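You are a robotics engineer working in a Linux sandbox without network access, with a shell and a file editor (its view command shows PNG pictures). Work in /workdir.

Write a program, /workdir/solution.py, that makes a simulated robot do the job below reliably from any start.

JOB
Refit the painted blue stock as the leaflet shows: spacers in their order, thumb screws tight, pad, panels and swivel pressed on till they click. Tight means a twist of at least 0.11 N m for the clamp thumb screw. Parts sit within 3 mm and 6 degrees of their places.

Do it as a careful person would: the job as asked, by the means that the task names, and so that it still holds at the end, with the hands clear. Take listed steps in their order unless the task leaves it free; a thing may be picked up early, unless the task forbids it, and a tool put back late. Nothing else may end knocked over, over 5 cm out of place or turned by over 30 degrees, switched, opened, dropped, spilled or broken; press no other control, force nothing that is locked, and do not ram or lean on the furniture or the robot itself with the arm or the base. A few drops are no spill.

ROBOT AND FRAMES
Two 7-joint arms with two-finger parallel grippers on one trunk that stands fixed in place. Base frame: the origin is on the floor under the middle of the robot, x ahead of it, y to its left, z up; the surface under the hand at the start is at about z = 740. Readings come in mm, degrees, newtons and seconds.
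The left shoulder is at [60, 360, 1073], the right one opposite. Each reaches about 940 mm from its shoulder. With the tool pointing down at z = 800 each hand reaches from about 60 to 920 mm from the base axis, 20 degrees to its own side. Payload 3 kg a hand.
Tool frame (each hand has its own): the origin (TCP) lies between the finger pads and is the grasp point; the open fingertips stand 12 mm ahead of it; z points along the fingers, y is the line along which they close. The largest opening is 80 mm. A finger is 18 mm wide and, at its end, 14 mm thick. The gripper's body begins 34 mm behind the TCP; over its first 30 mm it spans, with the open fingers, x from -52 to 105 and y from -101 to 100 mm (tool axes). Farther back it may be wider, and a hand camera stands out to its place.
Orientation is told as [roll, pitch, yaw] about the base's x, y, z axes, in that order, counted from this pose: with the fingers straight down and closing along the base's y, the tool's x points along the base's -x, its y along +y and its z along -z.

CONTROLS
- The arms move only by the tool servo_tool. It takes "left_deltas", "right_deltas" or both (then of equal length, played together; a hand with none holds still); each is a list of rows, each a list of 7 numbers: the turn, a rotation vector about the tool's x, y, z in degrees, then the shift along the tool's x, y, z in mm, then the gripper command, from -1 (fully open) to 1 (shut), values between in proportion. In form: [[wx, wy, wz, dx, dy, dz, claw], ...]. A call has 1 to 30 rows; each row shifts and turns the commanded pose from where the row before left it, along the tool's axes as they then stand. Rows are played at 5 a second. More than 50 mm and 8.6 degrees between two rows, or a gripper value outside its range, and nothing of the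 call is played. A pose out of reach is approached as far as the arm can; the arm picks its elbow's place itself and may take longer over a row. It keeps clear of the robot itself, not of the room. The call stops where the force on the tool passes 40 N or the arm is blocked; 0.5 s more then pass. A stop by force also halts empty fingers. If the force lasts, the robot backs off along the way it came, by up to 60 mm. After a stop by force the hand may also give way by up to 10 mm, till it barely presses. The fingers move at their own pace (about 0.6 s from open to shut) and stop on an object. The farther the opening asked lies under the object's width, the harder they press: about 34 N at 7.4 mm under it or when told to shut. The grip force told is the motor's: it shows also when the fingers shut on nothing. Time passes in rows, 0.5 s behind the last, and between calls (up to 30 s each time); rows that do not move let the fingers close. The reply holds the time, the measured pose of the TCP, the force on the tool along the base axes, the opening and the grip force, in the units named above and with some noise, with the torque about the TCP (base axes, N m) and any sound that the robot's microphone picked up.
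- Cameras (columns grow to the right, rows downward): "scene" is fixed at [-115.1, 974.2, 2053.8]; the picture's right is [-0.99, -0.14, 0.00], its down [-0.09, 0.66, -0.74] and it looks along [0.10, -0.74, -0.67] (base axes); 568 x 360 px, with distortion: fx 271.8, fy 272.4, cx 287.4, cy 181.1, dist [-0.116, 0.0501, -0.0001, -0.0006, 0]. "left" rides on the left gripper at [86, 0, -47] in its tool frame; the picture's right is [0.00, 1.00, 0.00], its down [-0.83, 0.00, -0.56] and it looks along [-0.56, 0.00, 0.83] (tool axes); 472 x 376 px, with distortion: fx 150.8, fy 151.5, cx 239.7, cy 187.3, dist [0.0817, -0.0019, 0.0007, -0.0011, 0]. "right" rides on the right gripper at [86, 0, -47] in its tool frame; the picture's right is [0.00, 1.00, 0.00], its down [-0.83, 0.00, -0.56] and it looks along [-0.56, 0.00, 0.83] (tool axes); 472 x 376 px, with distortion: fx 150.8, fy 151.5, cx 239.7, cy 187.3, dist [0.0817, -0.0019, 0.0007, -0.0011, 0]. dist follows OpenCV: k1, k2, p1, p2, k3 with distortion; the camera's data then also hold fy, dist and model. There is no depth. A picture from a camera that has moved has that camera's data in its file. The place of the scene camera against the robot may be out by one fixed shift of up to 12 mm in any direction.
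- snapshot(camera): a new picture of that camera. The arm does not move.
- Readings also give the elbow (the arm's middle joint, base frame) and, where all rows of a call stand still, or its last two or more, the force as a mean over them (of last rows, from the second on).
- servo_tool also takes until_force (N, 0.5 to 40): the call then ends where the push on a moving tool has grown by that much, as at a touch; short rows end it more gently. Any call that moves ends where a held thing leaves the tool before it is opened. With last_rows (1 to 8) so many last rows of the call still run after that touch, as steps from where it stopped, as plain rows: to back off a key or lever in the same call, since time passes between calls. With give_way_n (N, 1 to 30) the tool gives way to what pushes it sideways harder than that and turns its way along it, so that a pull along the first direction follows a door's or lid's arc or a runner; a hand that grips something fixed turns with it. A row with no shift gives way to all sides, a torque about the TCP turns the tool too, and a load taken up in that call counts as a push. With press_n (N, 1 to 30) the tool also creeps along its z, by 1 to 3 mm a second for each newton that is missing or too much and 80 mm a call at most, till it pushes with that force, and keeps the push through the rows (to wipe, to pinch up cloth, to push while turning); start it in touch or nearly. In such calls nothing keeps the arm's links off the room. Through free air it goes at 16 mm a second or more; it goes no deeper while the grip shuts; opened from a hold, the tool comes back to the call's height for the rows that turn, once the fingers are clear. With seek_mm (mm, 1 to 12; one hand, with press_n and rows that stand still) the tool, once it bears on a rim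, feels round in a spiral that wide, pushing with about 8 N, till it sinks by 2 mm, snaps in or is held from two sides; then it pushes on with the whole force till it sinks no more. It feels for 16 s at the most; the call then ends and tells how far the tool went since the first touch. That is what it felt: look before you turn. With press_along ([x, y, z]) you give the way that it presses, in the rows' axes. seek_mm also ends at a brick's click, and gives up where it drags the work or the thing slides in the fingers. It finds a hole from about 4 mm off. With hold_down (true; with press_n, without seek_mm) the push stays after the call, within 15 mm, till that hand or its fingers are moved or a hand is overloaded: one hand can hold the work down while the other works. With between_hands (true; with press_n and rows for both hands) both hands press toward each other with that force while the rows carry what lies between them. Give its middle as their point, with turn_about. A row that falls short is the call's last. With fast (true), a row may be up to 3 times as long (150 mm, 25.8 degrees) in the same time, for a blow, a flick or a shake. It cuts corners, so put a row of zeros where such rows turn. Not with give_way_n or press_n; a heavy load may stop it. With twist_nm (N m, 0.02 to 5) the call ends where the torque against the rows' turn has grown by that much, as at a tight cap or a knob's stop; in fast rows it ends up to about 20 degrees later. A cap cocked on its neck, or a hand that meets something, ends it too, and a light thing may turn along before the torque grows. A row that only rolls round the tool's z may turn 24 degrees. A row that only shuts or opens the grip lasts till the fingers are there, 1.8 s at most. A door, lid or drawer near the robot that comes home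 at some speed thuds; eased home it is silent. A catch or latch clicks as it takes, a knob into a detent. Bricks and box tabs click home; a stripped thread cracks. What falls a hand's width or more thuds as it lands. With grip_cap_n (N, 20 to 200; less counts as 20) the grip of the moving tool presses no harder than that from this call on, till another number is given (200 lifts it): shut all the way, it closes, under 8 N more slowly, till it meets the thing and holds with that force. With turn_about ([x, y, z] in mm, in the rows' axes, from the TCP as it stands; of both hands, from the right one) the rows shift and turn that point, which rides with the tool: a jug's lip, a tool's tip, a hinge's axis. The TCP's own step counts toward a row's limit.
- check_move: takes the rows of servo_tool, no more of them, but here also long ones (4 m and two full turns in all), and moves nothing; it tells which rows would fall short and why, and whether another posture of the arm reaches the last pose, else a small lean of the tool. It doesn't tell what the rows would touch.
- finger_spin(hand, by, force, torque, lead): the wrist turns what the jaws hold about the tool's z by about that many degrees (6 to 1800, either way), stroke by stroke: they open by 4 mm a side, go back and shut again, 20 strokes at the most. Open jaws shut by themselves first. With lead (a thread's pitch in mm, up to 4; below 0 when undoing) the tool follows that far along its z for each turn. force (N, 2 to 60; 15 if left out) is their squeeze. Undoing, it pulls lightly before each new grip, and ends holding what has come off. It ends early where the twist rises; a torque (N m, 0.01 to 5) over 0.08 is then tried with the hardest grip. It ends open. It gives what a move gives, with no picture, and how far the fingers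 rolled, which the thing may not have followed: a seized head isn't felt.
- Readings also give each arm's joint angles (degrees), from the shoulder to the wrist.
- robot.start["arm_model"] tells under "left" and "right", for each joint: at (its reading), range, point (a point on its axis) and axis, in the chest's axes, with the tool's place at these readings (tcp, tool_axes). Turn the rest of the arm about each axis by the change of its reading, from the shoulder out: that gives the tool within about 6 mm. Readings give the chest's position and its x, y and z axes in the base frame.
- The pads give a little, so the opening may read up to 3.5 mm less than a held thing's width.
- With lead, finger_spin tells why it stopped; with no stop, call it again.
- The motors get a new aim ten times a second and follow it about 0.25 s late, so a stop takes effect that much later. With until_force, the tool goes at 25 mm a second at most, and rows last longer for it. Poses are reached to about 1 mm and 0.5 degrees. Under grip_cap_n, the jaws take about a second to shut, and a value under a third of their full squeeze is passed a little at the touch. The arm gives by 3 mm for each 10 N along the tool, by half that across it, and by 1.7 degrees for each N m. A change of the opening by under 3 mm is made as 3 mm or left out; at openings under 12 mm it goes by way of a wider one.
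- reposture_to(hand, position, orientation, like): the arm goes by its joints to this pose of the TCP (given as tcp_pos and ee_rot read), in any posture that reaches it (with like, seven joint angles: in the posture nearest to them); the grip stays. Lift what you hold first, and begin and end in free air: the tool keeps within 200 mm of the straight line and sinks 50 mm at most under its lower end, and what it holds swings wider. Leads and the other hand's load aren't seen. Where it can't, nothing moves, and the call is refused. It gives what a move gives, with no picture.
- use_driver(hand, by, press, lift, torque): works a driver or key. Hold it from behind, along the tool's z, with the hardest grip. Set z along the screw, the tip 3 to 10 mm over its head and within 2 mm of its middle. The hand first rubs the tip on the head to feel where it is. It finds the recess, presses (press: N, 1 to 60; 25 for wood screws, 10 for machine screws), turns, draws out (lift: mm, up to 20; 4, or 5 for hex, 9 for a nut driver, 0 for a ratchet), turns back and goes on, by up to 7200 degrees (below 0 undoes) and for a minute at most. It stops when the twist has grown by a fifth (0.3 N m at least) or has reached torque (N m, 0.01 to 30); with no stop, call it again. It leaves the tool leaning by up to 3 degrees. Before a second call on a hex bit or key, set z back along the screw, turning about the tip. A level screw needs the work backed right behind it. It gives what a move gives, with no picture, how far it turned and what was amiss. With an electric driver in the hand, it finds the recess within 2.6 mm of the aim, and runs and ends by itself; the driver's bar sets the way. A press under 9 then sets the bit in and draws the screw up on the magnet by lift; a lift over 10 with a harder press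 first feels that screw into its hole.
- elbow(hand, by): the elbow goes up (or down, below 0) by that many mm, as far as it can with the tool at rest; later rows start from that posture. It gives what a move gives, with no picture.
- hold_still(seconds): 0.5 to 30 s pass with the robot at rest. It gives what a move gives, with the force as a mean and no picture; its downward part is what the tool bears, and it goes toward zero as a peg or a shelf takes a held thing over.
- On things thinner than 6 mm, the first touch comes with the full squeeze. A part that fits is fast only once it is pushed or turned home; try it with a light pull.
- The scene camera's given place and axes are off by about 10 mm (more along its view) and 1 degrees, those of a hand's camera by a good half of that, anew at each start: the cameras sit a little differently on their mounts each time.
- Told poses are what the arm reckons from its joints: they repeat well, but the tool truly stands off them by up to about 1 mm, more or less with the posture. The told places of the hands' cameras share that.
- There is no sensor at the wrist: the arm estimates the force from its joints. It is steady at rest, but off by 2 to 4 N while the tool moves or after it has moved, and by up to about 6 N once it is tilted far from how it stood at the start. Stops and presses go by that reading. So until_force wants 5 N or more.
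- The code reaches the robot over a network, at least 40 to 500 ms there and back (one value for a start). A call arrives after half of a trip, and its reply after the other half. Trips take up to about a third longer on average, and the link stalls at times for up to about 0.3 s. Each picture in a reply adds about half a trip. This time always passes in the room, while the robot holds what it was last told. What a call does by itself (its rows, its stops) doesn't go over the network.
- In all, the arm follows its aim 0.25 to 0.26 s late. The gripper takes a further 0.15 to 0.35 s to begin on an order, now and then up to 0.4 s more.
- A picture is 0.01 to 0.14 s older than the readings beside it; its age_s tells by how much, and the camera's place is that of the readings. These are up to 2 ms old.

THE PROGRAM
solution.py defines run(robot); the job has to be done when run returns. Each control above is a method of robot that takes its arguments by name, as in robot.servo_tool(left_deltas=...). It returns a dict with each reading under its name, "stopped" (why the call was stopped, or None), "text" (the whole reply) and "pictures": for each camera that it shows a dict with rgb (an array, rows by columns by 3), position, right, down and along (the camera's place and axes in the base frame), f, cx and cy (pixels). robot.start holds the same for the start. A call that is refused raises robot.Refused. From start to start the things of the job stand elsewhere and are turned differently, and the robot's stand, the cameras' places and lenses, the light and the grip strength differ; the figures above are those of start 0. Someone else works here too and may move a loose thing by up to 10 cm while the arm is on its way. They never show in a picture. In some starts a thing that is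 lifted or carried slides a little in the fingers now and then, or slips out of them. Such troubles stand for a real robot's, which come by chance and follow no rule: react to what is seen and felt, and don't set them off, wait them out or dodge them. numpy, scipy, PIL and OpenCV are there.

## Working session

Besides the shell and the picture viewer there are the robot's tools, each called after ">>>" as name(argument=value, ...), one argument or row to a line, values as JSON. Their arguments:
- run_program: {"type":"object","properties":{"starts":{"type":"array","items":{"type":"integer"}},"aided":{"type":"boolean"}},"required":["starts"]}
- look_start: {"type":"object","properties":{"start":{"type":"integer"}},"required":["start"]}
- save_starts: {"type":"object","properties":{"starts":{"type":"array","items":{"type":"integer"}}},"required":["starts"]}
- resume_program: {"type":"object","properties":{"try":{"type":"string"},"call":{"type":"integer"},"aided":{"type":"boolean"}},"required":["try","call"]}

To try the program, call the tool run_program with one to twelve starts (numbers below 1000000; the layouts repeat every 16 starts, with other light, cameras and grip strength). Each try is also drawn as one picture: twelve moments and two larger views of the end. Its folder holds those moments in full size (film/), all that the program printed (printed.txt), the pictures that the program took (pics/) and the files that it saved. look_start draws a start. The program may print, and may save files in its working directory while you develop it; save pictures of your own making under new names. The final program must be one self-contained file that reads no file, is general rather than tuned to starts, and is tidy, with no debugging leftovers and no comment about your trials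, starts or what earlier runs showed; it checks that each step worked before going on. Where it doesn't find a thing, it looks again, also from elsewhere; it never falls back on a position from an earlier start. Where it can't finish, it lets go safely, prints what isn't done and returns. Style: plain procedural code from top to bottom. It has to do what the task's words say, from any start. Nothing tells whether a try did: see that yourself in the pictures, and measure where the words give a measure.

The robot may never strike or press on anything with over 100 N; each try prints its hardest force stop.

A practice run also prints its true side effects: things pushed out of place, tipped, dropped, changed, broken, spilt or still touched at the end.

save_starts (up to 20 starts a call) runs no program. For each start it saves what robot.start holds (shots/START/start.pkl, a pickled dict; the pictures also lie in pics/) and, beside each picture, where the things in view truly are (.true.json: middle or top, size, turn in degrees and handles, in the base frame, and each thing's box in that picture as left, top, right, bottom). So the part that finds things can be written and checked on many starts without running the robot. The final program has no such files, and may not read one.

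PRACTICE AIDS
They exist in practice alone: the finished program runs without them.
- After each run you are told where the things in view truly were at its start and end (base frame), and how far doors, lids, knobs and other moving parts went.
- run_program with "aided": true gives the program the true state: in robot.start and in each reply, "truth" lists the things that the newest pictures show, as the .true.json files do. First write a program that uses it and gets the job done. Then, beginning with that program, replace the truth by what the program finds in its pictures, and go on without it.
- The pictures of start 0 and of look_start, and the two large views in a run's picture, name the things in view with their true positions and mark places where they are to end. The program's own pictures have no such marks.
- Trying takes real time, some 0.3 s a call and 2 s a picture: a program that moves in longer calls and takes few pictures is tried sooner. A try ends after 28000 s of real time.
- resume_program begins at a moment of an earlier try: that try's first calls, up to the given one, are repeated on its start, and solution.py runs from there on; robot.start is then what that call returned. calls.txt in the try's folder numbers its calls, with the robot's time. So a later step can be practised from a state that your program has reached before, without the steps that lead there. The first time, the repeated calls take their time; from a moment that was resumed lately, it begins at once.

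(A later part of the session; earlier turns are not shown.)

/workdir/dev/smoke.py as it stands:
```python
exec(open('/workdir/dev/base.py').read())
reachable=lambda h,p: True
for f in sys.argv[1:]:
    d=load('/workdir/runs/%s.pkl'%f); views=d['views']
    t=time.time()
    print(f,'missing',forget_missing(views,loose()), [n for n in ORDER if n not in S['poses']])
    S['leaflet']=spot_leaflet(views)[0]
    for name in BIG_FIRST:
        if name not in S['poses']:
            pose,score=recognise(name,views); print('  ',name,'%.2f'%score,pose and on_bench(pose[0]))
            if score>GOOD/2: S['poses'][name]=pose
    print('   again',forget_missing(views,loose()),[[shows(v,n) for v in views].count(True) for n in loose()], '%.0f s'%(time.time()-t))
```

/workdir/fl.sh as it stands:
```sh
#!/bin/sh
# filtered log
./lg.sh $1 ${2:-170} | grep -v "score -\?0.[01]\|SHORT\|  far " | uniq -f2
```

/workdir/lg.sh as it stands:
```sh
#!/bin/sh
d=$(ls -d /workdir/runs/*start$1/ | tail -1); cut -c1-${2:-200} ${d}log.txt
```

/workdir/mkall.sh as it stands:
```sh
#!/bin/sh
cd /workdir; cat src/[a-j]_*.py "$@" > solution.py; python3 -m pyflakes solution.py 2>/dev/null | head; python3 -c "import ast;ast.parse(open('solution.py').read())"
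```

```bash
cd /workdir; ./fl.sh 275 170 | head -40
```

```text
   0  2012   survey
  16  2024       heard: thud
  30  2039    leaflet [ 170. -108.    0.] 4.3 score 0.61
  30  2039 PART swivel real 30
  30  2039   recover swivel
  49  2083 TROUBLE <run_path>.Trouble: the swivel is not where it was ['refit', 'f', 'refit', 'f', 'recover', 'locate']
  51  2097 PART swivel real 68
  51  2097   survey
  82  2127    leaflet [ 170. -108.    0.] 4.3 score 0.61
  82  2127   recover swivel
  96  2154    fit swivel score 0.43 at [-168.8  426.3  747.5] yaw 26.6 tilt 90.3 | err [ 0.3 -0.1  0.5] true yaw 28.0 tilt 90 pics [19]
  96  2154    fit swivel score 0.42 at [-168.8  426.3  747.5] yaw 26.7 tilt 90.3 | err [ 0.3 -0.1  0.5] true yaw 28.0 tilt 90 pics [19]
 100  2161   carry swivel to [  32.2 -144.4  810.4] yaw -90
 100  2161   pick left swivel cost 5.5 lean [26.6 13.2] yaw -62 at [-8.8 -2.9 -9.5] cant None
 106  2175     shut on 12.2 miss [-0.   0.4  0.1] F [1.  0.9 0.4] J [-2.8, 24.8, -5.1, 140.3, -48.3, 35.5, -25.2]
 107  2177    picked w 12.2
 107  2177   pass_on left taker at [ 0.  0. 22.] z [ 0.  0. -1.] to [  32.2 -144.4  810.4]
 116  2197     shut on 35.3 miss [ 0.2 -0.9  0. ] F [-2.8 -2.8  1. ] J [41.3, 2.4, -4.0, 138.7, 132.0, 27.0, -128.9]
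 121  2205   passed [-16.8, -17.3, -2.8, 148.6, -1.4, 48.8, -18.8] [41.3, 2.3, -3.9, 138.7, 132.0, 26.9, -128.9]
 126  2210    inhand swivel shift [-0.   0.3  0.3] turn [ 0.  -0.5 -0.1] w 35.3 at [  32.2 -144.4  831.7] yaw 180.0 tilt 0.5 | err [-0.   0.5  0.4] true yaw 93.0 tilt 3 p
 128  2214      feel right [ -0.   -0.  -13.5] went 3.6 at [  32.4 -144.8  840.6] F [-0.7 -0.9 -0.1] stop
 135  2221      feel right [ -0.   -0.  -13.5] went 3.6 at [  31.3 -143.2  840.6] F [0.1 0.7 1.9] stop
 142  2228      feel right [ -0.   -0.  -13.5] went 3.9 at [  31.  -145.   840.3] F [-1.5  0.1  0.8] stop
 145  2232      feel right [ -0.   -0.  -13.5] went 3.3 at [  31.8 -146.2  840.9] F [-1.2 -0.4  1.6] stop
 148  2236      feel right [ -0.   -0.  -13.5] went 3.3 at [  32.8 -143.1  840.9] F [-0.6 -0.4  0.9] stop
 151  2241      feel right [ -0.   -0.  -13.5] went 12.0 at [  30.3 -143.8  832.2] F [1.2 0.8 3.8] 
 166  2253    fit swivel score 0.53 at [  29.3 -141.3  810.7] yaw -174.7 tilt 0.7 | err [0.2 1.5 0.4] true yaw 95.0 tilt 0 pics [24]
 178  2267    stock [ -0.5   3.6 785. ] yaw -1.3 err [-0.1  1.6 -0. ] yaw -1.0
 190  2275    fit swivel score 0.51 at [  29.4 -141.3  811.6] yaw -174.6 tilt 1.2 | err [0.2 1.4 1.2] true yaw 95.0 tilt 0 pics [30]
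 191  2275   pick right swivel cost 0.0 lean [ 1.2 -0.4] yaw 107 at [0.  0.  8.5] cant None
 196  2285     shut on 12.5 miss [ 0.2  0.4 -0.4] F [-0.7 -2.1 -0.2] J [31.8, 37.3, -8.7, 104.6, 9.8, 38.1, -89.4]
 197  2287    picked w 12.5
 202  2290    inhand swivel shift [0. 0. 0.] turn [0. 0. 0.] w 12.5 at [  29.7 -141.4  832.9] yaw 179.0 tilt 0.3 | err [-0.5  1.5  4.6] true yaw 85.0 tilt 1 pic 34
 207  2294       heard: snap
 207  2297      feel right [ -0.   -0.  -13.5] went 9.1 at [  29.6 -141.3  821.4] F [-0.3  0.1  0.4] stop
 223  2313    stock [ -0.7   3.7 785.1] yaw -1.2 err [-0.4  1.7  0.1] yaw -1.0
 223  2313    fit swivel score 0.61 at [  29.5 -141.3  810.1] yaw -4.5 tilt 0.7 | err [0.3 1.6 0.8] true yaw 85.0 tilt 0 pics [35]
 223  2313   home swivel
 228  2326 END real 196
 229  2326 FINAL swivel [-0.8 -0.1 -1.2] yaw 176.0 tilt 0
```

```bash
cd /workdir; ./mkall.sh; awk 'length>120' solution.py; python3 -m pyflakes solution.py 2>/dev/null | head; python3 dev/smoke.py 057_start35/survey021 | tail -5; cp -r src src_c18a; cp solution.py sol_c18a.py
```

```text
   carbon panel 0.39 [127.63  57.67 747.27]
   rubber panel 0.71 [-63.48 324.26 760.63]
   first thumb screw 0.60 [-161.87   11.23  766.72]
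   second thumb screw 0.51 [128.51 142.98 753.94]
   again False [1, 1, 1, 0, 1, 2, 1, 2, 2, 2] 8 s
```

>>> run_program(
  starts=[268,279,280,281,282,283,284,285,286,287,288,289],
)

```text
start 268: the program ran to its end; ended at 1480 s after 996 calls; force stops 0; side effects: none; picture: runs/101_start268/film.png
truly, at the start (base frame, mm): white butt spacer middle [635.0, -264.0, 771.0], turned 0.0 degrees; grey butt spacer middle [635.0, -159.0, 771.0], turned 0.0 degrees; orange butt spacer middle [635.0, -212.0, 771.0], turned 0.0 degrees; blue cheek rest middle [470.0, -28.0, 771.0], turned 66.0 degrees; black recoil pad middle [635.0, -318.0, 771.0], turned 0.0 degrees; clamp thumb screw middle [535.0, 351.0, 766.0], turned -147.0 degrees; clamp thumb screw middle [508.0, 258.0, 766.0], turned -112.0 degrees; carbon side panel middle [743.0, 431.0, 755.0], turned 129.0 degrees; rubber grip panel middle [632.0, 403.0, 762.0], turned 132.0 degrees; push button swivel middle [469.0, 345.0, 784.0], turned 0.0 degrees; blue butt stock middle [626.0, 143.0, 785.0], turned -90.0 degrees; beige work board middle [580.0, 70.0, 764.0], turned -90.0 degrees; stock leaflet middle [911.0, 48.0, 873.0], turned -93.0 degrees; wooden rod handle middle [860.0, 545.0, 811.0], turned -90.0 degrees; brass rod guide middle [715.0, 595.0, 767.0], turned -90.0 degrees
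truly, at the end (base frame, mm): white butt spacer middle [625.0, -28.0, 784.0], turned -1.0 degrees; grey butt spacer middle [625.0, -36.0, 784.0], turned -1.0 degrees; orange butt spacer middle [625.0, -44.0, 784.0], turned -1.0 degrees; blue cheek rest middle [586.0, 70.0, 785.0], turned -91.0 degrees; black recoil pad middle [625.0, -61.0, 785.0], turned -1.0 degrees; clamp thumb screw middle [598.0, 31.0, 808.0], turned -172.0 degrees; clamp thumb screw middle [600.0, 109.0, 808.0], turned -162.0 degrees; carbon side panel middle [650.0, 96.0, 805.0], turned 89.0 degrees; rubber grip panel middle [652.0, 242.0, 806.0], turned 89.0 degrees; push button swivel middle [656.0, 0.0, 815.0], turned -92.0 degrees; blue butt stock middle [626.0, 144.0, 785.0], turned -91.0 degrees; beige work board middle [580.0, 71.0, 764.0], turned -90.0 degrees; stock leaflet middle [911.0, 48.0, 873.0], turned -93.0 degrees
done

start 279: the program ran to its end; ended at 1576 s after 1029 calls; force stops 0; side effects: none; picture: runs/101_start279/film.png
truly, at the start (base frame, mm): white butt spacer middle [685.0, -314.0, 771.0], turned 0.0 degrees; grey butt spacer middle [685.0, -209.0, 771.0], turned 0.0 degrees; orange butt spacer middle [685.0, -262.0, 771.0], turned 0.0 degrees; blue cheek rest middle [540.0, 49.0, 771.0], turned 92.0 degrees; black recoil pad middle [685.0, -368.0, 771.0], turned 0.0 degrees; clamp thumb screw middle [767.0, 289.0, 765.0], turned -115.0 degrees; clamp thumb screw middle [503.0, 224.0, 765.0], turned 75.0 degrees; carbon side panel middle [769.0, 380.0, 757.0], turned -49.0 degrees; rubber grip panel middle [559.0, 407.0, 762.0], turned -12.0 degrees; push button swivel middle [519.0, 295.0, 784.0], turned 0.0 degrees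; blue butt stock middle [676.0, 93.0, 785.0], turned -90.0 degrees; beige work board middle [630.0, 20.0, 764.0], turned -90.0 degrees; stock leaflet middle [926.0, 99.0, 873.0], turned -87.0 degrees
truly, at the end (base frame, mm): white butt spacer middle [675.0, -77.0, 784.0], turned -1.0 degrees; grey butt spacer middle [675.0, -85.0, 784.0], turned -1.0 degrees; orange butt spacer middle [675.0, -93.0, 784.0], turned -1.0 degrees; blue cheek rest middle [636.0, 21.0, 785.0], turned -91.0 degrees; black recoil pad middle [674.0, -111.0, 785.0], turned -1.0 degrees; clamp thumb screw middle [648.0, -19.0, 808.0], turned -162.0 degrees; clamp thumb screw middle [649.0, 59.0, 808.0], turned -168.0 degrees; carbon side panel middle [699.0, 47.0, 805.0], turned -91.0 degrees; rubber grip panel middle [701.0, 193.0, 806.0], turned -91.0 degrees; push button swivel middle [706.0, -50.0, 815.0], turned -92.0 degrees; blue butt stock middle [676.0, 94.0, 785.0], turned -91.0 degrees; beige work board middle [630.0, 21.0, 764.0], turned -90.0 degrees; stock leaflet middle [926.0, 99.0, 873.0], turned -87.0 degrees
done

start 280: the program ran to its end; ended at 2149 s after 1427 calls; force stops 1, the hardest at 40 N; side effects: none; picture: runs/101_start280/film.png
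truly, at the start (base frame, mm): white butt spacer middle [535.0, -214.0, 771.0], turned 0.0 degrees; grey butt spacer middle [535.0, -109.0, 771.0], turned 0.0 degrees; orange butt spacer middle [535.0, -162.0, 771.0], turned 0.0 degrees; blue cheek rest middle [367.0, -49.0, 771.0], turned 85.0 degrees; black recoil pad middle [535.0, -268.0, 771.0], turned 0.0 degrees; clamp thumb screw middle [370.0, 358.0, 765.0], turned -5.0 degrees; clamp thumb screw middle [335.0, 214.0, 765.0], turned -55.0 degrees; carbon side panel middle [536.0, 502.0, 764.0], turned -140.0 degrees; rubber grip panel middle [321.0, 278.0, 756.0], turned 91.0 degrees; push button swivel middle [369.0, 395.0, 784.0], turned 0.0 degrees; blue butt stock middle [526.0, 193.0, 785.0], turned -90.0 degrees; stock leaflet middle [805.0, 180.0, 873.0], turned -101.0 degrees; beige work board middle [480.0, 120.0, 764.0], turned -90.0 degrees
truly, at the end (base frame, mm): white butt spacer middle [523.0, 22.0, 784.0], turned -1.0 degrees; grey butt spacer middle [523.0, 14.0, 784.0], turned -1.0 degrees; orange butt spacer middle [523.0, 6.0, 784.0], turned -1.0 degrees; blue cheek rest middle [486.0, 121.0, 785.0], turned -91.0 degrees; black recoil pad middle [522.0, -11.0, 785.0], turned -1.0 degrees; clamp thumb screw middle [499.0, 159.0, 808.0], turned 107.0 degrees; clamp thumb screw middle [497.0, 81.0, 808.0], turned -164.0 degrees; carbon side panel middle [549.0, 146.0, 805.0], turned 89.0 degrees; rubber grip panel middle [553.0, 292.0, 806.0], turned 89.0 degrees; push button swivel middle [554.0, 49.0, 815.0], turned -93.0 degrees; blue butt stock middle [526.0, 194.0, 785.0], turned -91.0 degrees; beige work board middle [480.0, 121.0, 764.0], turned -90.0 degrees; stock leaflet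 middle [805.0, 180.0, 873.0], turned -101.0 degrees
trying again: the second thumb screw did not find its holes
trying again: the second thumb screw sits too askew in the fingers
trying again: the second thumb screw sits too askew in the fingers
trying again: the second thumb screw sits too askew in the fingers
done

start 281: the program ran to its end; ended at 1408 s after 973 calls; force stops 0; side effects: none; picture: runs/101_start281/film.png
truly, at the start (base frame, mm): white butt spacer middle [685.0, -364.0, 771.0], turned 0.0 degrees; grey butt spacer middle [685.0, -259.0, 771.0], turned 0.0 degrees; orange butt spacer middle [685.0, -312.0, 771.0], turned 0.0 degrees; blue cheek rest middle [503.0, -278.0, 771.0], turned -100.0 degrees; black recoil pad middle [685.0, -418.0, 771.0], turned 0.0 degrees; clamp thumb screw middle [647.0, 414.0, 753.0], turned -7.0 degrees; clamp thumb screw middle [470.0, 36.0, 754.0], turned 132.0 degrees; carbon side panel middle [780.0, 280.0, 755.0], turned 31.0 degrees; rubber grip panel middle [482.0, 393.0, 757.0], turned -21.0 degrees; push button swivel middle [519.0, 245.0, 784.0], turned 0.0 degrees; blue butt stock middle [676.0, 43.0, 785.0], turned -90.0 degrees; beige work board middle [630.0, -30.0, 764.0], turned -90.0 degrees
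truly, at the end (base frame, mm): white butt spacer middle [675.0, -127.0, 784.0], turned -1.0 degrees; grey butt spacer middle [675.0, -135.0, 784.0], turned -1.0 degrees; orange butt spacer middle [675.0, -143.0, 784.0], turned -1.0 degrees; blue cheek rest middle [638.0, -29.0, 785.0], turned -91.0 degrees; black recoil pad middle [675.0, -161.0, 785.0], turned -1.0 degrees; clamp thumb screw middle [649.0, -69.0, 808.0], turned -166.0 degrees; clamp thumb screw middle [651.0, 9.0, 808.0], turned -133.0 degrees; carbon side panel middle [700.0, -3.0, 805.0], turned -91.0 degrees; rubber grip panel middle [703.0, 143.0, 806.0], turned -91.0 degrees; push button swivel middle [707.0, -100.0, 815.0], turned -91.0 degrees; blue butt stock middle [677.0, 44.0, 785.0], turned -91.0 degrees; beige work board middle [630.0, -29.0, 764.0], turned -90.0 degrees; stock leaflet middle [963.0, -43.0, 873.0], turned -95.0 degrees
done

start 282: the program ran to its end; ended at 1746 s after 1014 calls; force stops 1, the hardest at 40 N; side effects: none; picture: runs/101_start282/film.png
truly, at the start (base frame, mm): white butt spacer middle [685.0, -264.0, 771.0], turned 0.0 degrees; grey butt spacer middle [685.0, -159.0, 771.0], turned 0.0 degrees; orange butt spacer middle [685.0, -212.0, 771.0], turned 0.0 degrees; blue cheek rest middle [505.0, -42.0, 771.0], turned 41.0 degrees; black recoil pad middle [685.0, -318.0, 771.0], turned 0.0 degrees; clamp thumb screw middle [477.0, 475.0, 765.0], turned -105.0 degrees; clamp thumb screw middle [579.0, 106.0, 765.0], turned 53.0 degrees; carbon side panel middle [789.0, 401.0, 755.0], turned -163.0 degrees; rubber grip panel middle [554.0, 252.0, 762.0], turned 21.0 degrees; push button swivel middle [519.0, 345.0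, 784.0], turned 0.0 degrees; blue butt stock middle [676.0, 142.0, 785.0], turned -90.0 degrees; beige work board middle [630.0, 70.0, 764.0], turned -90.0 degrees
truly, at the end (base frame, mm): white butt spacer middle [678.0, -28.0, 784.0], turned -1.0 degrees; grey butt spacer middle [678.0, -36.0, 784.0], turned -1.0 degrees; orange butt spacer middle [678.0, -44.0, 784.0], turned -1.0 degrees; blue cheek rest middle [639.0, 70.0, 785.0], turned -90.0 degrees; black recoil pad middle [677.0, -61.0, 785.0], turned -1.0 degrees; clamp thumb screw middle [651.0, 31.0, 808.0], turned 47.0 degrees; carbon side panel middle [702.0, 96.0, 805.0], turned 89.0 degrees; rubber grip panel middle [704.0, 242.0, 806.0], turned 89.0 degrees; push button swivel middle [709.0, 0.0, 815.0], turned -92.0 degrees; blue butt stock middle [679.0, 144.0, 785.0], turned -91.0 degrees; beige work board middle [631.0, 71.0, 764.0], turned -90.0 degrees; stock leaflet middle [933.0, -2.0, 873.0], turned -93.0 degrees
done

start 283: the program ran to its end; ended at 1803 s after 1379 calls; force stops 9, the hardest at 42 N; side effects: none; picture: runs/101_start283/film.png
truly, at the start (base frame, mm): white butt spacer middle [585.0, -364.0, 771.0], turned 0.0 degrees; grey butt spacer middle [585.0, -259.0, 771.0], turned 0.0 degrees; orange butt spacer middle [585.0, -312.0, 771.0], turned 0.0 degrees; blue cheek rest middle [432.0, -436.0, 771.0], turned 103.0 degrees; black recoil pad middle [585.0, -418.0, 771.0], turned 0.0 degrees; clamp thumb screw middle [526.0, 247.0, 765.0], turned 147.0 degrees; clamp thumb screw middle [481.0, 343.0, 761.0], turned 156.0 degrees; carbon side panel middle [415.0, 144.0, 760.0], turned -77.0 degrees; rubber grip panel middle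 [662.0, 319.0, 763.0], turned -47.0 degrees; push button swivel middle [419.0, 245.0, 784.0], turned 0.0 degrees; blue butt stock middle [576.0, 42.0, 785.0], turned -90.0 degrees; beige work board middle [530.0, -30.0, 764.0], turned -90.0 degrees; stock leaflet middle [870.0, 2.0, 873.0], turned -108.0 degrees; wooden rod handle middle [810.0, 445.0, 811.0], turned -90.0 degrees; brass rod guide middle [665.0, 495.0, 767.0], turned -90.0 degrees
truly, at the end (base frame, mm): white butt spacer middle [580.0, -128.0, 784.0], turned 0.0 degrees; grey butt spacer middle [580.0, -136.0, 784.0], turned 0.0 degrees; orange butt spacer middle [580.0, -144.0, 784.0], turned 0.0 degrees; blue cheek rest middle [538.0, -31.0, 785.0], turned -91.0 degrees; black recoil pad middle [580.0, -162.0, 785.0], turned 0.0 degrees; clamp thumb screw middle [552.0, -70.0, 808.0], turned -135.0 degrees; carbon side panel middle [603.0, -4.0, 805.0], turned -90.0 degrees; rubber grip panel middle [603.0, 142.0, 806.0], turned -90.0 degrees; push button swivel middle [610.0, -101.0, 815.0], turned -92.0 degrees; blue butt stock middle [579.0, 43.0, 785.0], turned -90.0 degrees; beige work board middle [531.0, -29.0, 764.0], turned -90.0 degrees; stock leaflet middle [870.0, 2.0, 873.0], turned -108.0 degrees
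not done: swivel

start 284: the program ran to its end; ended at 1424 s after 1056 calls; force stops 0; side effects: none; picture: runs/101_start284/film.png
truly, at the start (base frame, mm): white butt spacer middle [635.0, -264.0, 771.0], turned 0.0 degrees; grey butt spacer middle [635.0, -159.0, 771.0], turned 0.0 degrees; orange butt spacer middle [635.0, -212.0, 771.0], turned 0.0 degrees; blue cheek rest middle [470.0, -28.0, 771.0], turned 66.0 degrees; black recoil pad middle [635.0, -318.0, 771.0], turned 0.0 degrees; clamp thumb screw middle [535.0, 351.0, 766.0], turned -147.0 degrees; clamp thumb screw middle [508.0, 258.0, 766.0], turned -112.0 degrees; carbon side panel middle [743.0, 431.0, 755.0], turned 129.0 degrees; rubber grip panel middle [632.0, 403.0, 762.0], turned 132.0 degrees; push button swivel middle [469.0, 345.0, 784.0], turned 0.0 degrees; blue butt stock middle [626.0, 143.0, 785.0], turned -90.0 degrees; beige work board middle [580.0, 70.0, 764.0], turned -90.0 degrees
truly, at the end (base frame, mm): white butt spacer middle [628.0, -28.0, 784.0], turned -1.0 degrees; grey butt spacer middle [628.0, -36.0, 784.0], turned -1.0 degrees; orange butt spacer middle [628.0, -44.0, 784.0], turned -1.0 degrees; blue cheek rest middle [588.0, 70.0, 785.0], turned -91.0 degrees; black recoil pad middle [628.0, -61.0, 785.0], turned -1.0 degrees; clamp thumb screw middle [601.0, 31.0, 808.0], turned -165.0 degrees; carbon side panel middle [652.0, 96.0, 805.0], turned 89.0 degrees; push button swivel middle [659.0, 0.0, 815.0], turned -92.0 degrees; blue butt stock middle [628.0, 144.0, 785.0], turned -91.0 degrees; beige work board middle [580.0, 71.0, 764.0], turned -90.0 degrees; stock leaflet middle [911.0, 48.0, 873.0], turned -93.0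 degrees
done

start 285: the program ran to its end; ended at 1341 s after 921 calls; force stops 0; side effects: none; picture: runs/101_start285/film.png
truly, at the start (base frame, mm): white butt spacer middle [635.0, -264.0, 771.0], turned 0.0 degrees; grey butt spacer middle [635.0, -159.0, 771.0], turned 0.0 degrees; orange butt spacer middle [635.0, -212.0, 771.0], turned 0.0 degrees; blue cheek rest middle [469.0, -338.0, 771.0], turned 114.0 degrees; black recoil pad middle [635.0, -318.0, 771.0], turned 0.0 degrees; clamp thumb screw middle [616.0, 449.0, 765.0], turned -62.0 degrees; clamp thumb screw middle [517.0, 158.0, 765.0], turned 10.0 degrees; carbon side panel middle [729.0, 435.0, 756.0], turned -177.0 degrees; rubber grip panel middle [482.0, 258.0, 762.0], turned 125.0 degrees; push button swivel middle [469.0, 345.0, 784.0], turned 0.0 degrees; blue butt stock middle [626.0, 143.0, 785.0], turned -90.0 degrees; beige work board middle [580.0, 70.0, 764.0], turned -90.0 degrees
truly, at the end (base frame, mm): white butt spacer middle [624.0, -28.0, 784.0], turned -1.0 degrees; grey butt spacer middle [624.0, -36.0, 784.0], turned -1.0 degrees; orange butt spacer middle [624.0, -44.0, 784.0], turned -1.0 degrees; blue cheek rest middle [586.0, 70.0, 785.0], turned -90.0 degrees; black recoil pad middle [623.0, -62.0, 785.0], turned -1.0 degrees; clamp thumb screw middle [598.0, 31.0, 808.0], turned -165.0 degrees; carbon side panel middle [649.0, 95.0, 805.0], turned 89.0 degrees; push button swivel middle [655.0, -1.0, 815.0], turned -93.0 degrees; blue butt stock middle [626.0, 143.0, 785.0], turned -91.0 degrees; beige work board middle [580.0, 71.0, 764.0], turned -90.0 degrees; stock leaflet middle [918.0, 30.0, 873.0], turned -88.0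 degrees
done

start 286: the program ran to its end; ended at 1425 s after 1086 calls; force stops 0; side effects: none; picture: runs/101_start286/film.png
truly, at the start (base frame, mm): white butt spacer middle [585.0, -364.0, 771.0], turned 0.0 degrees; grey butt spacer middle [585.0, -259.0, 771.0], turned 0.0 degrees; orange butt spacer middle [585.0, -312.0, 771.0], turned 0.0 degrees; blue cheek rest middle [420.0, 22.0, 771.0], turned 163.0 degrees; black recoil pad middle [585.0, -418.0, 771.0], turned 0.0 degrees; clamp thumb screw middle [531.0, 268.0, 765.0], turned 119.0 degrees; clamp thumb screw middle [690.0, 341.0, 765.0], turned -45.0 degrees; carbon side panel middle [630.0, 320.0, 764.0], turned -90.0 degrees; rubber grip panel middle [496.0, 356.0, 762.0], turned 88.0 degrees; beige work board middle [530.0, -30.0, 764.0], turned -90.0 degrees; blue butt stock middle [576.0, 43.0, 785.0], turned -90.0 degrees; wooden rod handle middle [810.0, 445.0, 811.0], turned -90.0 degrees; stock leaflet middle [842.0, -49.0, 873.0], turned -89.0 degrees
truly, at the end (base frame, mm): white butt spacer middle [577.0, -127.0, 784.0], turned -1.0 degrees; grey butt spacer middle [578.0, -135.0, 784.0], turned -1.0 degrees; orange butt spacer middle [578.0, -143.0, 784.0], turned -1.0 degrees; blue cheek rest middle [538.0, -29.0, 785.0], turned -91.0 degrees; black recoil pad middle [577.0, -161.0, 785.0], turned -1.0 degrees; clamp thumb screw middle [551.0, -69.0, 808.0], turned 169.0 degrees; carbon side panel middle [602.0, -3.0, 805.0], turned -91.0 degrees; rubber grip panel middle [604.0, 143.0, 806.0], turned 89.0 degrees; push button swivel middle [609.0, -100.0, 815.0], turned -94.0 degrees; blue butt stock middle [578.0, 44.0, 785.0], turned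 -91.0 degrees; beige work board middle [530.0, -29.0, 764.0], turned -90.0 degrees; stock leaflet middle [842.0, -49.0, 873.0], turned -89.0 degrees
trying again: the white spacer has slipped
done

start 287: the program ran to its end; ended at 1287 s after 918 calls; force stops 1, the hardest at 40 N; side effects: none; picture: runs/101_start287/film.png
truly, at the start (base frame, mm): white butt spacer middle [635.0, -314.0, 771.0], turned 0.0 degrees; grey butt spacer middle [635.0, -209.0, 771.0], turned 0.0 degrees; orange butt spacer middle [635.0, -262.0, 771.0], turned 0.0 degrees; blue cheek rest middle [480.0, 9.0, 771.0], turned 118.0 degrees; black recoil pad middle [635.0, -368.0, 771.0], turned 0.0 degrees; clamp thumb screw middle [592.0, 300.0, 766.0], turned -168.0 degrees; clamp thumb screw middle [504.0, 348.0, 766.0], turned -15.0 degrees; carbon side panel middle [746.0, 376.0, 755.0], turned 41.0 degrees; rubber grip panel middle [484.0, 162.0, 762.0], turned 160.0 degrees; push button swivel middle [469.0, 295.0, 784.0], turned 0.0 degrees; blue butt stock middle [626.0, 92.0, 785.0], turned -90.0 degrees; beige work board middle [580.0, 20.0, 764.0], turned -90.0 degrees
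truly, at the end (base frame, mm): white butt spacer middle [624.0, -79.0, 784.0], turned -1.0 degrees; grey butt spacer middle [624.0, -87.0, 784.0], turned -1.0 degrees; orange butt spacer middle [624.0, -95.0, 784.0], turned -1.0 degrees; blue cheek rest middle [586.0, 20.0, 785.0], turned -91.0 degrees; black recoil pad middle [623.0, -112.0, 785.0], turned -1.0 degrees; clamp thumb screw middle [598.0, -20.0, 808.0], turned -165.0 degrees; carbon side panel middle [649.0, 45.0, 805.0], turned 89.0 degrees; push button swivel middle [655.0, -51.0, 815.0], turned -92.0 degrees; blue butt stock middle [626.0, 93.0, 785.0], turned -91.0 degrees; beige work board middle [580.0, 20.0, 764.0], turned -90.0 degrees; stock leaflet middle [908.0, 17.0, 873.0], turned -84.0 degrees
done

start 288: the program ran to its end; ended at 1596 s after 1055 calls; force stops 0; side effects: none; picture: runs/101_start288/film.png
truly, at the start (base frame, mm): white butt spacer middle [685.0, -314.0, 771.0], turned 0.0 degrees; grey butt spacer middle [685.0, -209.0, 771.0], turned 0.0 degrees; orange butt spacer middle [685.0, -262.0, 771.0], turned 0.0 degrees; blue cheek rest middle [513.0, -399.0, 771.0], turned 156.0 degrees; black recoil pad middle [685.0, -368.0, 771.0], turned 0.0 degrees; clamp thumb screw middle [567.0, 453.0, 765.0], turned 56.0 degrees; clamp thumb screw middle [528.0, 129.0, 765.0], turned -60.0 degrees; carbon side panel middle [745.0, 370.0, 764.0], turned 167.0 degrees; rubber grip panel middle [584.0, 346.0, 763.0], turned 107.0 degrees; push button swivel middle [519.0, 295.0, 784.0], turned 0.0 degrees; blue butt stock middle [676.0, 92.0, 785.0], turned -90.0 degrees; beige work board middle [630.0, 20.0, 764.0], turned -90.0 degrees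; stock leaflet middle [960.0, 78.0, 873.0], turned -87.0 degrees
truly, at the end (base frame, mm): white butt spacer middle [676.0, -78.0, 784.0], turned -1.0 degrees; grey butt spacer middle [675.0, -86.0, 784.0], turned -1.0 degrees; orange butt spacer middle [675.0, -94.0, 784.0], turned -1.0 degrees; blue cheek rest middle [638.0, 20.0, 785.0], turned -92.0 degrees; black recoil pad middle [675.0, -112.0, 785.0], turned -1.0 degrees; clamp thumb screw middle [651.0, 58.0, 808.0], turned 126.0 degrees; clamp thumb screw middle [649.0, -20.0, 808.0], turned -168.0 degrees; carbon side panel middle [701.0, 45.0, 805.0], turned 89.0 degrees; rubber grip panel middle [704.0, 191.0, 806.0], turned 89.0 degrees; push button swivel middle [707.0, -51.0, 815.0], turned -92.0 degrees; blue butt stock middle [678.0, 93.0, 785.0], turned -91.0 degrees; beige work board middle [630.0, 21.0, 764.0], turned -90.0 degrees; stock leaflet middle [960.0, 78.0, 873.0], turned -87.0 degrees
done

start 289: the program ran to its end; ended at 1540 s after 994 calls; force stops 0; side effects: none; picture: runs/101_start289/film.png
truly, at the start (base frame, mm): white butt spacer middle [585.0, -214.0, 771.0], turned 0.0 degrees; grey butt spacer middle [585.0, -109.0, 771.0], turned 0.0 degrees; orange butt spacer middle [585.0, -162.0, 771.0], turned 0.0 degrees; blue cheek rest middle [417.0, -43.0, 771.0], turned 140.0 degrees; black recoil pad middle [585.0, -268.0, 771.0], turned 0.0 degrees; clamp thumb screw middle [358.0, 242.0, 749.0], turned -129.0 degrees; clamp thumb screw middle [474.0, 115.0, 765.0], turned -51.0 degrees; carbon side panel middle [637.0, 502.0, 764.0], turned -179.0 degrees; rubber grip panel middle [444.0, 339.0, 762.0], turned 69.0 degrees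; push button swivel middle [419.0, 395.0, 784.0], turned 0.0 degrees; blue butt stock middle [576.0, 193.0, 785.0], turned -90.0 degrees; stock leaflet middle [813.0, 137.0, 873.0], turned -89.0 degrees; beige work board middle [530.0, 120.0, 764.0], turned -90.0 degrees
truly, at the end (base frame, mm): white butt spacer middle [576.0, 21.0, 784.0], turned -1.0 degrees; grey butt spacer middle [576.0, 13.0, 784.0], turned -1.0 degrees; orange butt spacer middle [576.0, 5.0, 784.0], turned -1.0 degrees; blue cheek rest middle [537.0, 118.0, 785.0], turned -91.0 degrees; black recoil pad middle [576.0, -13.0, 785.0], turned -1.0 degrees; clamp thumb screw middle [550.0, 79.0, 808.0], turned 137.0 degrees; carbon side panel middle [601.0, 145.0, 805.0], turned 89.0 degrees; rubber grip panel middle [602.0, 291.0, 806.0], turned 89.0 degrees; push button swivel middle [607.0, 48.0, 815.0], turned -92.0 degrees; blue butt stock middle [577.0, 192.0, 785.0], turned -91.0 degrees; beige work board middle [530.0, 121.0, 764.0], turned -90.0 degrees; stock leaflet middle [813.0, 137.0, 873.0], turned -89.0 degrees
done
```

```bash
cd /workdir; cat src/i_seat.py; grep -n "latched" src/*.py
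```

```text
# ---------------------------------------------------------------- seating parts

RISE = 13.6
FINGER_EDGE = vec(-9, 0, 12.5)
SPOTS = box(np.arange(-6, 6.1, 0.25), np.arange(-6, 6.1, 0.25), (0,))[:, :2]
LATTICE = sorted((1.5 * vec(a + b / 2, b * 0.866) for a in range(-2, 3) for b in range(-2, 3)), key=np.linalg.norm)[:13]


def on_the_stock(x, y, z):
    return chain(S["stock"], (vec(x, y, z), np.eye(3)))


def likeliest_spot(tried):
    """Where the holes most likely are, from the offsets and depths tried: on a bevelled rim a part sinks a little."""
    odds = np.exp(-(SPOTS ** 2).sum(1) / 8)
    for a, b, depth in tried:
        apart = np.linalg.norm(SPOTS - (a, b), axis=1)
        sunk = max(0, depth - np.percentile([entry[2] for entry in tried[-10:]], 25))
        on_rim, on_flat = (np.exp(-3 * (sunk - expected) ** 2) for expected in (np.maximum(1.9 - 1.2 * apart, 0), 0))
        odds *= np.clip((apart - 0.3) / 0.7, 0.05, 1) * (on_rim + 0.4 * on_flat + 0.02)
    return SPOTS[odds.argmax()]


def hop(hand, mouth, way, depth, limit):
    """Tries the held part at offsets round the tool pose at its holes' mouths, until it slips in."""
    first = S["stock"][1] @ (Y if abs(way @ S["stock"][1][:, 0]) > 0.7 else X)
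    axes, tried = np.array([first, np.cross(way, first), way]), []
    for _ in range(40):
        start = mouth[0] + vec(*likeliest_spot(tried), -3.5) @ axes
        if settle(hand, start, mouth[1], guard=9, step=5) or np.linalg.norm(tool(hand)[0] - start) > 2.5:
            check_grip(hand)
            break
        feel(hand, (3.5 + depth) * way, limit)
        check_grip(hand)
        tried.append(axes @ (tool(hand)[0] - mouth[0]))
        if tried[-1][2] > 3.2:
            return
        move(hand, start, step=3)
    S["failures"].append(mouth)
    raise Trouble("the %s did not find its holes" % S["held"][hand][0])


def level(hand, pose):
    """Stands the held part on the board under this pose, which sets it level and shows its height in the fingers."""
    stand = pose[0] - RISE * Z, pose[1]
    touch_down(hand, stand)
    press(hand, -Z, 12)
    now = chain(tool(hand), S["held"][hand][1])
    levelled = turn(heading(now[1][:, 0]) * Z)
    p = tool(hand)[0] + levelled @ now[1].T @ (now[0] - tool(hand)[0])
    S["held"][hand][1] = chain(inverse(tool(hand)), (vec(p[0], p[1], stand[0][2]), levelled))
    S["held"][hand][3] = stand
    move(hand, tool(hand)[0], step=2)


def slide_in(hand, mouth, way, depth, back):
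    """Slides the held part level onto its rods or into its holes, as far as the fingers allow, and lets go."""
    level(hand, (mouth[0] - 6 * way, mouth[1]))
    hop(hand, holding_pose(hand, mouth), way, 8, 5.5)
    feel(hand, depth * way, 7, 2.5)
    shift(hand, -back * way)
    let_go(hand, 5.2, min(0, back - 2.7) * way)


def bring_pad(hand, name):
    """The rods stand out less than a finger is thick, so both hands carry the pad onto them by its ends."""
    for _ in range(5):
        mouth = on_the_stock(ROD_MIDDLE, ROD_TIPS - 13, 0)
        x, y, _ = at(inverse(mouth), S["poses"][name][0])
        if abs(x) < 6 and y > -14 and np.linalg.norm(angle_of(mouth[1].T @ S["poses"][name][1])) < 12:
            pinch_on(name, mouth)
            take_over(hand)
        else:
            fetch(hand, name)
            level(hand, (mouth[0] - 8 * mouth[1][:, 1], mouth[1]))
            let_go(hand, 8.0)
        locate(hand, name)
        if on_stock(name, S["poses"][name]):
            return
    raise Trouble("the pad did not find the rods")


def pinch(pad):
    """Presses the shut fingers of both hands against the ends of the pad."""
    square = S["stock"][1]
    across = square[:, 0]
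    turns = square @ upright(0, 0, -12), square @ turn(25 * X) @ upright(0, 0, 4)
    ends = at(pad, [(-67.5, -2, -0.5), (67.5, -2, 2.5)]) - [turns[0] @ FINGER_EDGE, turns[1] @ vec(9, 0, 7)]
    take_over("right")
    lower("right", ends[1] + 4 * across, turns[1], 0)
    lower("left", ends[0] - 4 * across, turns[0], 0)
    for _ in range(5):
        misses = ends - both_places()
        shift_both(*(np.outer((2.9, -2.9), across) + 1.2 * (misses - np.outer(misses @ across, across))), 1.0)


def creep_both(way, limit, count, together):
    """Steps on with both hands until they feel a touch: either of them, or each for itself."""
    resting = both_forces() @ way
    for _ in range(count):
        free = both_forces() @ way > resting - limit
        if not (free.all() if together else free.any()):
            break
        shift_both(*np.outer(free, 1.5 * way), 1.0)


def pinch_on(name, mouth):
    across, way, _ = mouth[1].T
    stand = mouth[0] - 8 * way - RISE * Z
    pinch(S["poses"][name])
    ends = at(S["poses"][name], [-67.5 * X, 67.5 * X])
    settle_both(both_places() + np.outer((stand - ends) @ way, way), across)
    creep_both(-Z, 2.5, 14, False)
    grips = both_places() - stand
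    grips -= across * ((grips @ across).mean() + 0.4)
    for a, b in LATTICE:
        settle_both(grips + mouth[0] - 3 * way + a * across + b * Z, across)
        creep_both(way, 4.0, 10, True)
        depths = (both_places() - grips - mouth[0]) @ way
        if depths.min() > 6:
            break
        grips += way * np.clip(depths.min() - 1, 0, 1.5)
        shift_both(-6 * way, -6 * way)
    else:
        settle_both(grips + stand + RISE * Z, across)
        settle_both(grips + stand, across)
    S["poses"][name] = (both_places() - grips).mean(0), mouth[1]
    shift_both(-16 * across - 2 * way, 16 * across - 2 * way, 2.0)
    for hand in HANDS:
        take_pose_as_aim(hand)
        shift(hand, 70 * Z - 10 * SIDE[hand] * across, step=15)


def drop_in(hand, name):
    """Puts the held screw, panel or swivel into its holes in the top of the stock."""
    maps, depth = margin_maps(name), 14.0 if PARTS[name]["kind"] == "screw" else 8.0
    for _ in range(2):
        grip_pose, points = inverse(S["held"][hand][1]), hand_points(opening(hand), opening(hand) + 12)
        ways = deliveries(maps, hand, name, grip_pose, points)
        way = next((pose for spare in (15, 0) for _, pose in ways if reachable(hand, [pose], spare)), None)
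        if not way:
            raise Trouble("the %s sits too askew in the fingers" % name)
        goal = chain(way, S["held"][hand][1])
        travel(hand, *way)
        shift(hand, 0.0, rest=1)
        look_in_hand(hand)
        if np.linalg.norm(angle_of(holding_pose(hand, goal)[1] @ way[1].T)) < 4:
            break
    p, R = holding_pose(hand, goal)
    hop(hand, (p + depth * Z, R), -Z, 10, 7.0)
    if name == "swivel" and opening(hand) < 20:
        click_home(hand, -Z, (12, 18, 24, 30))
        move(hand, 0.8 * tool(hand)[0] + 0.2 * S["command"][hand][0], step=2)
    let_go(hand)


def click_home(hand, way, forces):
    """Presses ever harder until the part clicks; the last push goes on to where the arm stops by itself."""
    for newtons in forces:
        if not S["latched"]:
            press(hand, way, newtons)
    if not S["latched"]:
        move(hand, S["command"][hand][0] + 4 * way, step=0.5, rest=3)


def easy_turn(hand, p):
    """An upright tool rotation at this place that leaves the wrist in the middle of its range."""
    return upright(heading(from_shoulder(hand, (p, DOWN))) + SIDE[hand] * np.mean(WRIST_RANGE))


def reach_behind(hand, point, way):
    """Sets the edge of the fingers a little behind a point that is to be pushed along way."""
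    R = turn(10 * np.cross(way, Z)) @ upright(heading(way))
    lower(hand, point - 8 * way - R @ FINGER_EDGE, R, 0)


def back_out(hand, way):
    move(hand, tool(hand)[0] - 10 * way, step=4)
    shift(hand, 50 * Z, step=15)


def push_plate(hand, name):
    way = S["stock"][1][:, 1]
    gap = (seat(name)[0] - S["poses"][name][0]) @ way
    reach_behind(hand, seat(name)[0] - (gap + PARTS[name]["thickness"] / 2 + 3) * way, way)
    feel(hand, (gap + 20) * way, 8, 2.5)
    if name in SPACERS:
        return back_out(hand, way)
    lower("left", at(S["stock"], vec(-6, 17.5, 38.5)), upright(), 0)
    feel("left", -12 * Z)
    press("left", -Z, 25, hold_down=True)
    click_home(hand, way, (16, 24, 30))
    back_out(hand, way)
    take_pose_as_aim("left")
    shift("left", 50 * Z, step=15)
    park("left")


def push_cheek_rest(hand, name):
    """Pushes with sloping fingers under its back, which lift it over the stock's supports, and notes where it ends."""
    way, heel = S["stock"][1][:, 0], at(seat(name), vec(-12.3, 0, -11.5))
    short = (seat(name)[0] - S["poses"][name][0]) @ way
    R = turn(30 * np.cross(way, Z)) @ upright(heading(-way))
    lower(hand, heel - (short + 12) * way - R @ vec(9, 0, 3), R, 60)
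    for rise in (0, 3, -3, 4):
        shift(hand, rise * Z + min(rise, 0) * way, step=1.0)
        feel(hand, (short + 20) * way, 7, 2.5)
        short = ((heel - tool(hand)[0]) @ R[:, 0] - 9) / (way @ R[:, 0])
        if short < 3:
            break
    S["poses"][name] = seat(name)[0] - short * way, S["stock"][1]
    move(hand, tool(hand)[0] - 6 * way, step=3)
    back_out(hand, way)


def square_up(hand, name):
    """Shuts the fingers on the flat of the swivel's loop, which turns it square to the stock unless it is latched."""
    lower(hand, at(seat(name), 29 * Z), S["stock"][1] @ upright(-90 * SIDE[hand]), 30)
    grip(hand, 0)
    grip(hand, 30)


def press_on_top(hand, name):
    if name == "swivel":
        square_up(hand, name)
    top = at(seat(name), vec(0, 0, PARTS[name]["points"][:, 2].max() + 12.5))
    lower(hand, top + 11 * Z, easy_turn(hand, top), 0)
    feel(hand, -16 * Z, 6)
    click_home(hand, -Z, (14, 22, 26, 30))
    move(hand, top + 20 * Z, step=5)


def tighten(hand, name):
    """Spins a thumb screw down. Returns whether it came tight."""
    p = seat(name)[0] + 8.5 * Z
    R = easy_turn(hand, p)
    lower(hand, p, R, 42)
    for _ in range(7):
        stopped = call("finger_spin", hand=hand, by=720, lead=1.0, force=15, torque=0.2)["stopped"]
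        take_pose_as_aim(hand)
        if stopped:
            break
        settle(hand, p, R)
    shift(hand, 30 * Z, step=10)
    return "torque" in (stopped or "")
src/b_motion.py:14:    """Keeps track of whether the part in work is latched: it snaps as it goes home and pops when it comes out."""
src/b_motion.py:17:            S["latched"] = sound != "pop"
src/i_seat.py:162:        if not S["latched"]:
src/i_seat.py:164:    if not S["latched"]:
src/i_seat.py:219:    """Shuts the fingers on the flat of the swivel's loop, which turns it square to the stock unless it is latched."""
src/j_run.py:49:    if name in SLIDING or not S["latched"]:
src/j_run.py:51:    return name in SLIDING or S["latched"]
src/j_run.py:83:        S["latched"] = False
src/j_run.py:150:            S["latched"] = False
```

```bash
cd /workdir; sed -n 1,140p src/b_motion.py
```

```text
# ---------------------------------------------------------------- moving the arms

STIFFNESS = 2.2


def call(name, **arguments):
    S["reply"] = getattr(S["robot"], name)(**arguments)
    return listen(S["reply"])


def listen(reply):
    """Keeps track of whether the part in work is latched: it snaps as it goes home and pops when it comes out."""
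    for line in reply["text"].split("\n"):
        for sound in re.findall("snap|click|pop", line) if line.startswith("heard") else ():
            S["latched"] = sound != "pop"
    return reply


def tool(hand):
    reply = S["reply"]
    R = Rotation.from_euler("xyz", reply[hand + "_ee_rot"], degrees=True).as_matrix()
    return np.array(reply[hand + "_tcp_pos"], float), R @ DOWN


def force(hand):
    return np.array(S["reply"][hand + "_ft_force"], float)


def opening(hand):
    return S["reply"][hand + "_grip_width"]


def other(hand):
    return HANDS[hand == "left"]


def take_pose_as_aim(hand):
    S["command"][hand] = S["aim"][hand] = tool(hand)


def row(hand, spin=(0, 0, 0), shift=(0, 0, 0)):
    return [*map(float, spin), *map(float, shift), float(np.clip(1 - S["jaws"][hand] / 40, -1, 1))]


def rows_between(hand, start, end, step, spin=8.0):
    whole = angle_of(start[1].T @ end[1])
    count = max(1, math.ceil(max(np.linalg.norm(end[0] - start[0]) / step, np.linalg.norm(whole) / spin)))
    shift = (end[0] - start[0]) / count
    return [row(hand, whole / count, (start[1] @ turn(whole * i / count)).T @ shift) for i in range(count)]


def move(hand, p, R=None, jaws=None, step=45.0, guard=None, rest=0, via=()):
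    """Moves along straight lines; with guard it ends at a touch. Returns whether it was stopped."""
    start = S["command"][hand]
    p = np.asarray(p, float)
    R = S["aim"][hand][1] if R is None else R
    if jaws is not None:
        S["jaws"][hand] = jaws
    poses = [start, *via, (p, R)]
    rows = [r for a, b in zip(poses, poses[1:]) for r in rows_between(hand, a, b, step)] + [row(hand)] * rest
    extra = {"until_force": guard} if guard else {}
    for first in range(0, len(rows), 30):
        stopped = call("servo_tool", **{hand + "_deltas": rows[first:first + 30]}, **extra)["stopped"]
        if stopped:
            break
    now = tool(hand)
    if stopped:
        way = p - start[0]
        gentle = guard and "changed by" in stopped and not via and np.linalg.norm(angle_of(start[1].T @ R)) < 1.5
        reached = start[0] + way * ((now[0] - start[0]) @ way) / max(way @ way, 1e-9)
        S["command"][hand] = (reached, R) if gentle else now
        S["aim"][hand] = (S["command"][hand][0], R if gentle else now[1])
        return True
    miss, skew = now[0] - p, angle_of(R.T @ now[1])
    far = np.linalg.norm(miss) > 1.5 or np.linalg.norm(skew) > 1.5
    share = 1.0 if far else 0.5
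    S["command"][hand] = (p + share * miss, R @ turn(share * skew))
    S["aim"][hand] = (p, R)
    return False


def shift(hand, by, **options):
    return move(hand, S["aim"][hand][0] + by, **options)


def settle(hand, p, R=None, **options):
    """Moves, then corrects the small miss that is left. Returns whether it was stopped."""
    stopped = move(hand, p, R, **options)
    for _ in range(4):
        now = tool(hand)
        skew = np.linalg.norm(angle_of(S["aim"][hand][1].T @ now[1]))
        if stopped or (np.abs(now[0] - p).max() < 0.45 and skew < 0.35):
            break
        stopped = move(hand, p, guard=options.get("guard"))
    return stopped


def feel(hand, by, limit=5.0, step=1.5):
    """Creeps on until a touch; the aim then lies where the tool has got to. Returns how far that is."""
    start, R = S["aim"][hand]
    shift(hand, by, step=step, guard=limit)
    went = (tool(hand)[0] - start) @ unit(by)
    S["aim"][hand] = (start + went * unit(by), R)
    return went


def press(hand, way, newtons, **options):
    R = S["aim"][hand][1]
    call("servo_tool", **{hand + "_deltas": [row(hand)] * 3}, press_n=newtons,
         press_along=[float(v) for v in R.T @ way], **options)
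    S["aim"][hand] = (tool(hand)[0], R)
    S["command"][hand] = (tool(hand)[0] + way * newtons / STIFFNESS, R)


def shift_both(left, right, step=3.0):
    count = max(1, math.ceil(max(np.linalg.norm(left), np.linalg.norm(right)) / step))
    rows = {}
    for hand, by in zip(HANDS, (left, right)):
        p, R = S["command"][hand]
        rows[hand + "_deltas"] = [row(hand, shift=R.T @ by / count)] * count + [row(hand)] * 2
        S["command"][hand] = S["aim"][hand] = (p + by, R)
    if call("servo_tool", **rows)["stopped"]:
        raise Trouble("the two hands were stopped")


def both_places():
    return np.array([tool(hand)[0] for hand in HANDS])


def both_forces():
    return np.array([force(hand) for hand in HANDS])


def settle_both(goals, across):
    """Brings both hands to their goals and leaves their squeeze, along across, as it is."""
    for attempt in range(5):
        misses = goals - both_places()
        misses += np.outer((misses @ across).mean() - misses @ across, across)
```

```bash
cd /workdir; grep -n "listen(" src/*.py; ls runs/101_start283/pics | grep png | sed 's/_.*//' | sort -n | awk '$1>880' | tr '\n' ' '; echo; awk '$1>=900 && $1<=1030 {printf "%s %s %s | ", $1,$2,substr($4,1,4)}' runs/101_start283/calls.txt
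```

```text
src/b_motion.py:10:    return listen(S["reply"])
src/b_motion.py:13:def listen(reply):
src/c_vision.py:14:    picture = listen(S["robot"].snapshot(camera=hand))["pictures"][hand]
src/f_plan.py:143:    return listen(S["robot"].check_move(**{hand + "_deltas": rows[:30]}))["text"].startswith("every row")
894 912 916 920 924 928 932 937 941 945 948 962 1001 1005 1009 1017 1021 1025 1030 1034 1038 1041 1053 1089 1093 1097 1101 1106 1110 1133 1137 1141 1145 1149 1153 1174 1178 1182 1187 1191 1195 1216 1220 1224 1228 1232 1236 1260 1264 1268 1272 1277 1281 1303 1307 1311 1315 1319 1323 1344 1348 1352 1356 1360 1364 1388 1392 1396 1400 1404 1408 1435 1439 1443 
900 1329.5 snap | 901 1330.8 serv | 902 1332.6 serv | 903 1333.6 serv | 904 1334.5 serv | 905 1335.3 serv | 906 1337.1 serv | 907 1337.9 serv | 908 1338.8 serv | 909 1339.6 serv | 910 1340.4 serv | 911 1341.2 serv | 912 1342.0 serv | 913 1343.8 serv | 914 1344.7 serv | 915 1345.5 serv | 916 1347.2 serv | 917 1348.2 serv | 918 1349.0 serv | 919 1349.9 serv | 920 1350.7 serv | 921 1351.5 serv | 922 1353.3 serv | 923 1354.3 serv | 924 1355.1 serv | 925 1356.9 serv | 926 1357.9 serv | 927 1358.7 serv | 928 1359.6 serv | 929 1360.4 serv | 930 1362.8 serv | 931 1364.0 serv | 932 1365.2 serv | 933 1367.3 serv | 934 1368.7 serv | 935 1369.0 chec | 936 1369.9 serv | 937 1371.3 serv | 938 1372.3 serv | 939 1372.4 snap | 940 1372.6 chec | 941 1373.8 serv | 942 1374.8 serv | 943 1375.0 snap | 944 1375.2 chec | 945 1377.0 serv | 946 1378.8 serv | 947 1378.9 snap | 948 1379.2 chec | 949 1383.1 serv | 950 1383.9 serv | 951 1385.4 repo | 952 1385.7 chec | 953 1389.1 serv | 954 1390.1 serv | 955 1390.2 snap | 956 1390.4 chec | 957 1391.4 serv | 958 1392.5 serv | 959 1392.6 snap | 960 1392.8 chec | 961 1393.8 serv | 962 1394.8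 serv | 963 1394.9 snap | 964 1395.4 chec | 965 1396.2 serv | 966 1397.3 serv | 967 1397.4 snap | 968 1397.5 chec | 969 1398.6 serv | 970 1399.6 serv | 971 1399.7 snap | 972 1399.9 chec | 973 1400.9 serv | 974 1402.0 serv | 975 1402.1 snap | 976 1402.6 chec | 977 1406.3 serv | 978 1406.4 snap | 979 1408.9 serv | 980 1409.7 serv | 981 1410.5 serv | 982 1411.4 serv | 983 1412.2 serv | 984 1413.4 serv | 985 1414.6 serv | 986 1414.8 chec | 987 1415.6 serv | 988 1416.4 serv | 989 1417.5 serv | 990 1417.6 snap | 991 1418.9 serv | 992 1419.7 serv | 993 1422.2 serv | 994 1423.4 serv | 995 1424.6 serv | 996 1425.8 serv | 997 1427.0 serv | 998 1429.8 serv | 999 1430.7 serv | 1000 1432.7 serv | 1001 1434.1 serv | 1002 1434.2 chec | 1003 1435.0 serv | 1004 1436.6 serv | 1005 1438.2 serv | 1006 1439.4 serv | 1007 1440.6 serv | 1008 1440.7 chec | 1009 1441.6 serv | 1010 1442.6 serv | 1011 1443.4 serv | 1012 1444.2 serv | 1013 1445.1 serv | 1014 1445.9 serv | 1015 1446.7 serv | 1016 1449.6 serv | 1017 1450.8 serv | 1018 1452.0 serv | 1019 1453.2 serv | 1020 1454.5 serv | 1021 1456.8 serv | 1022 1458.4 serv | 1023 1458.7 chec | 1024 1461.4 serv | 1025 1462.4 serv | 1026 1462.5 snap | 1027 1462.7 chec | 1028 1463.7 serv | 1029 1464.7 serv | 1030 1464.9 snap | 
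```

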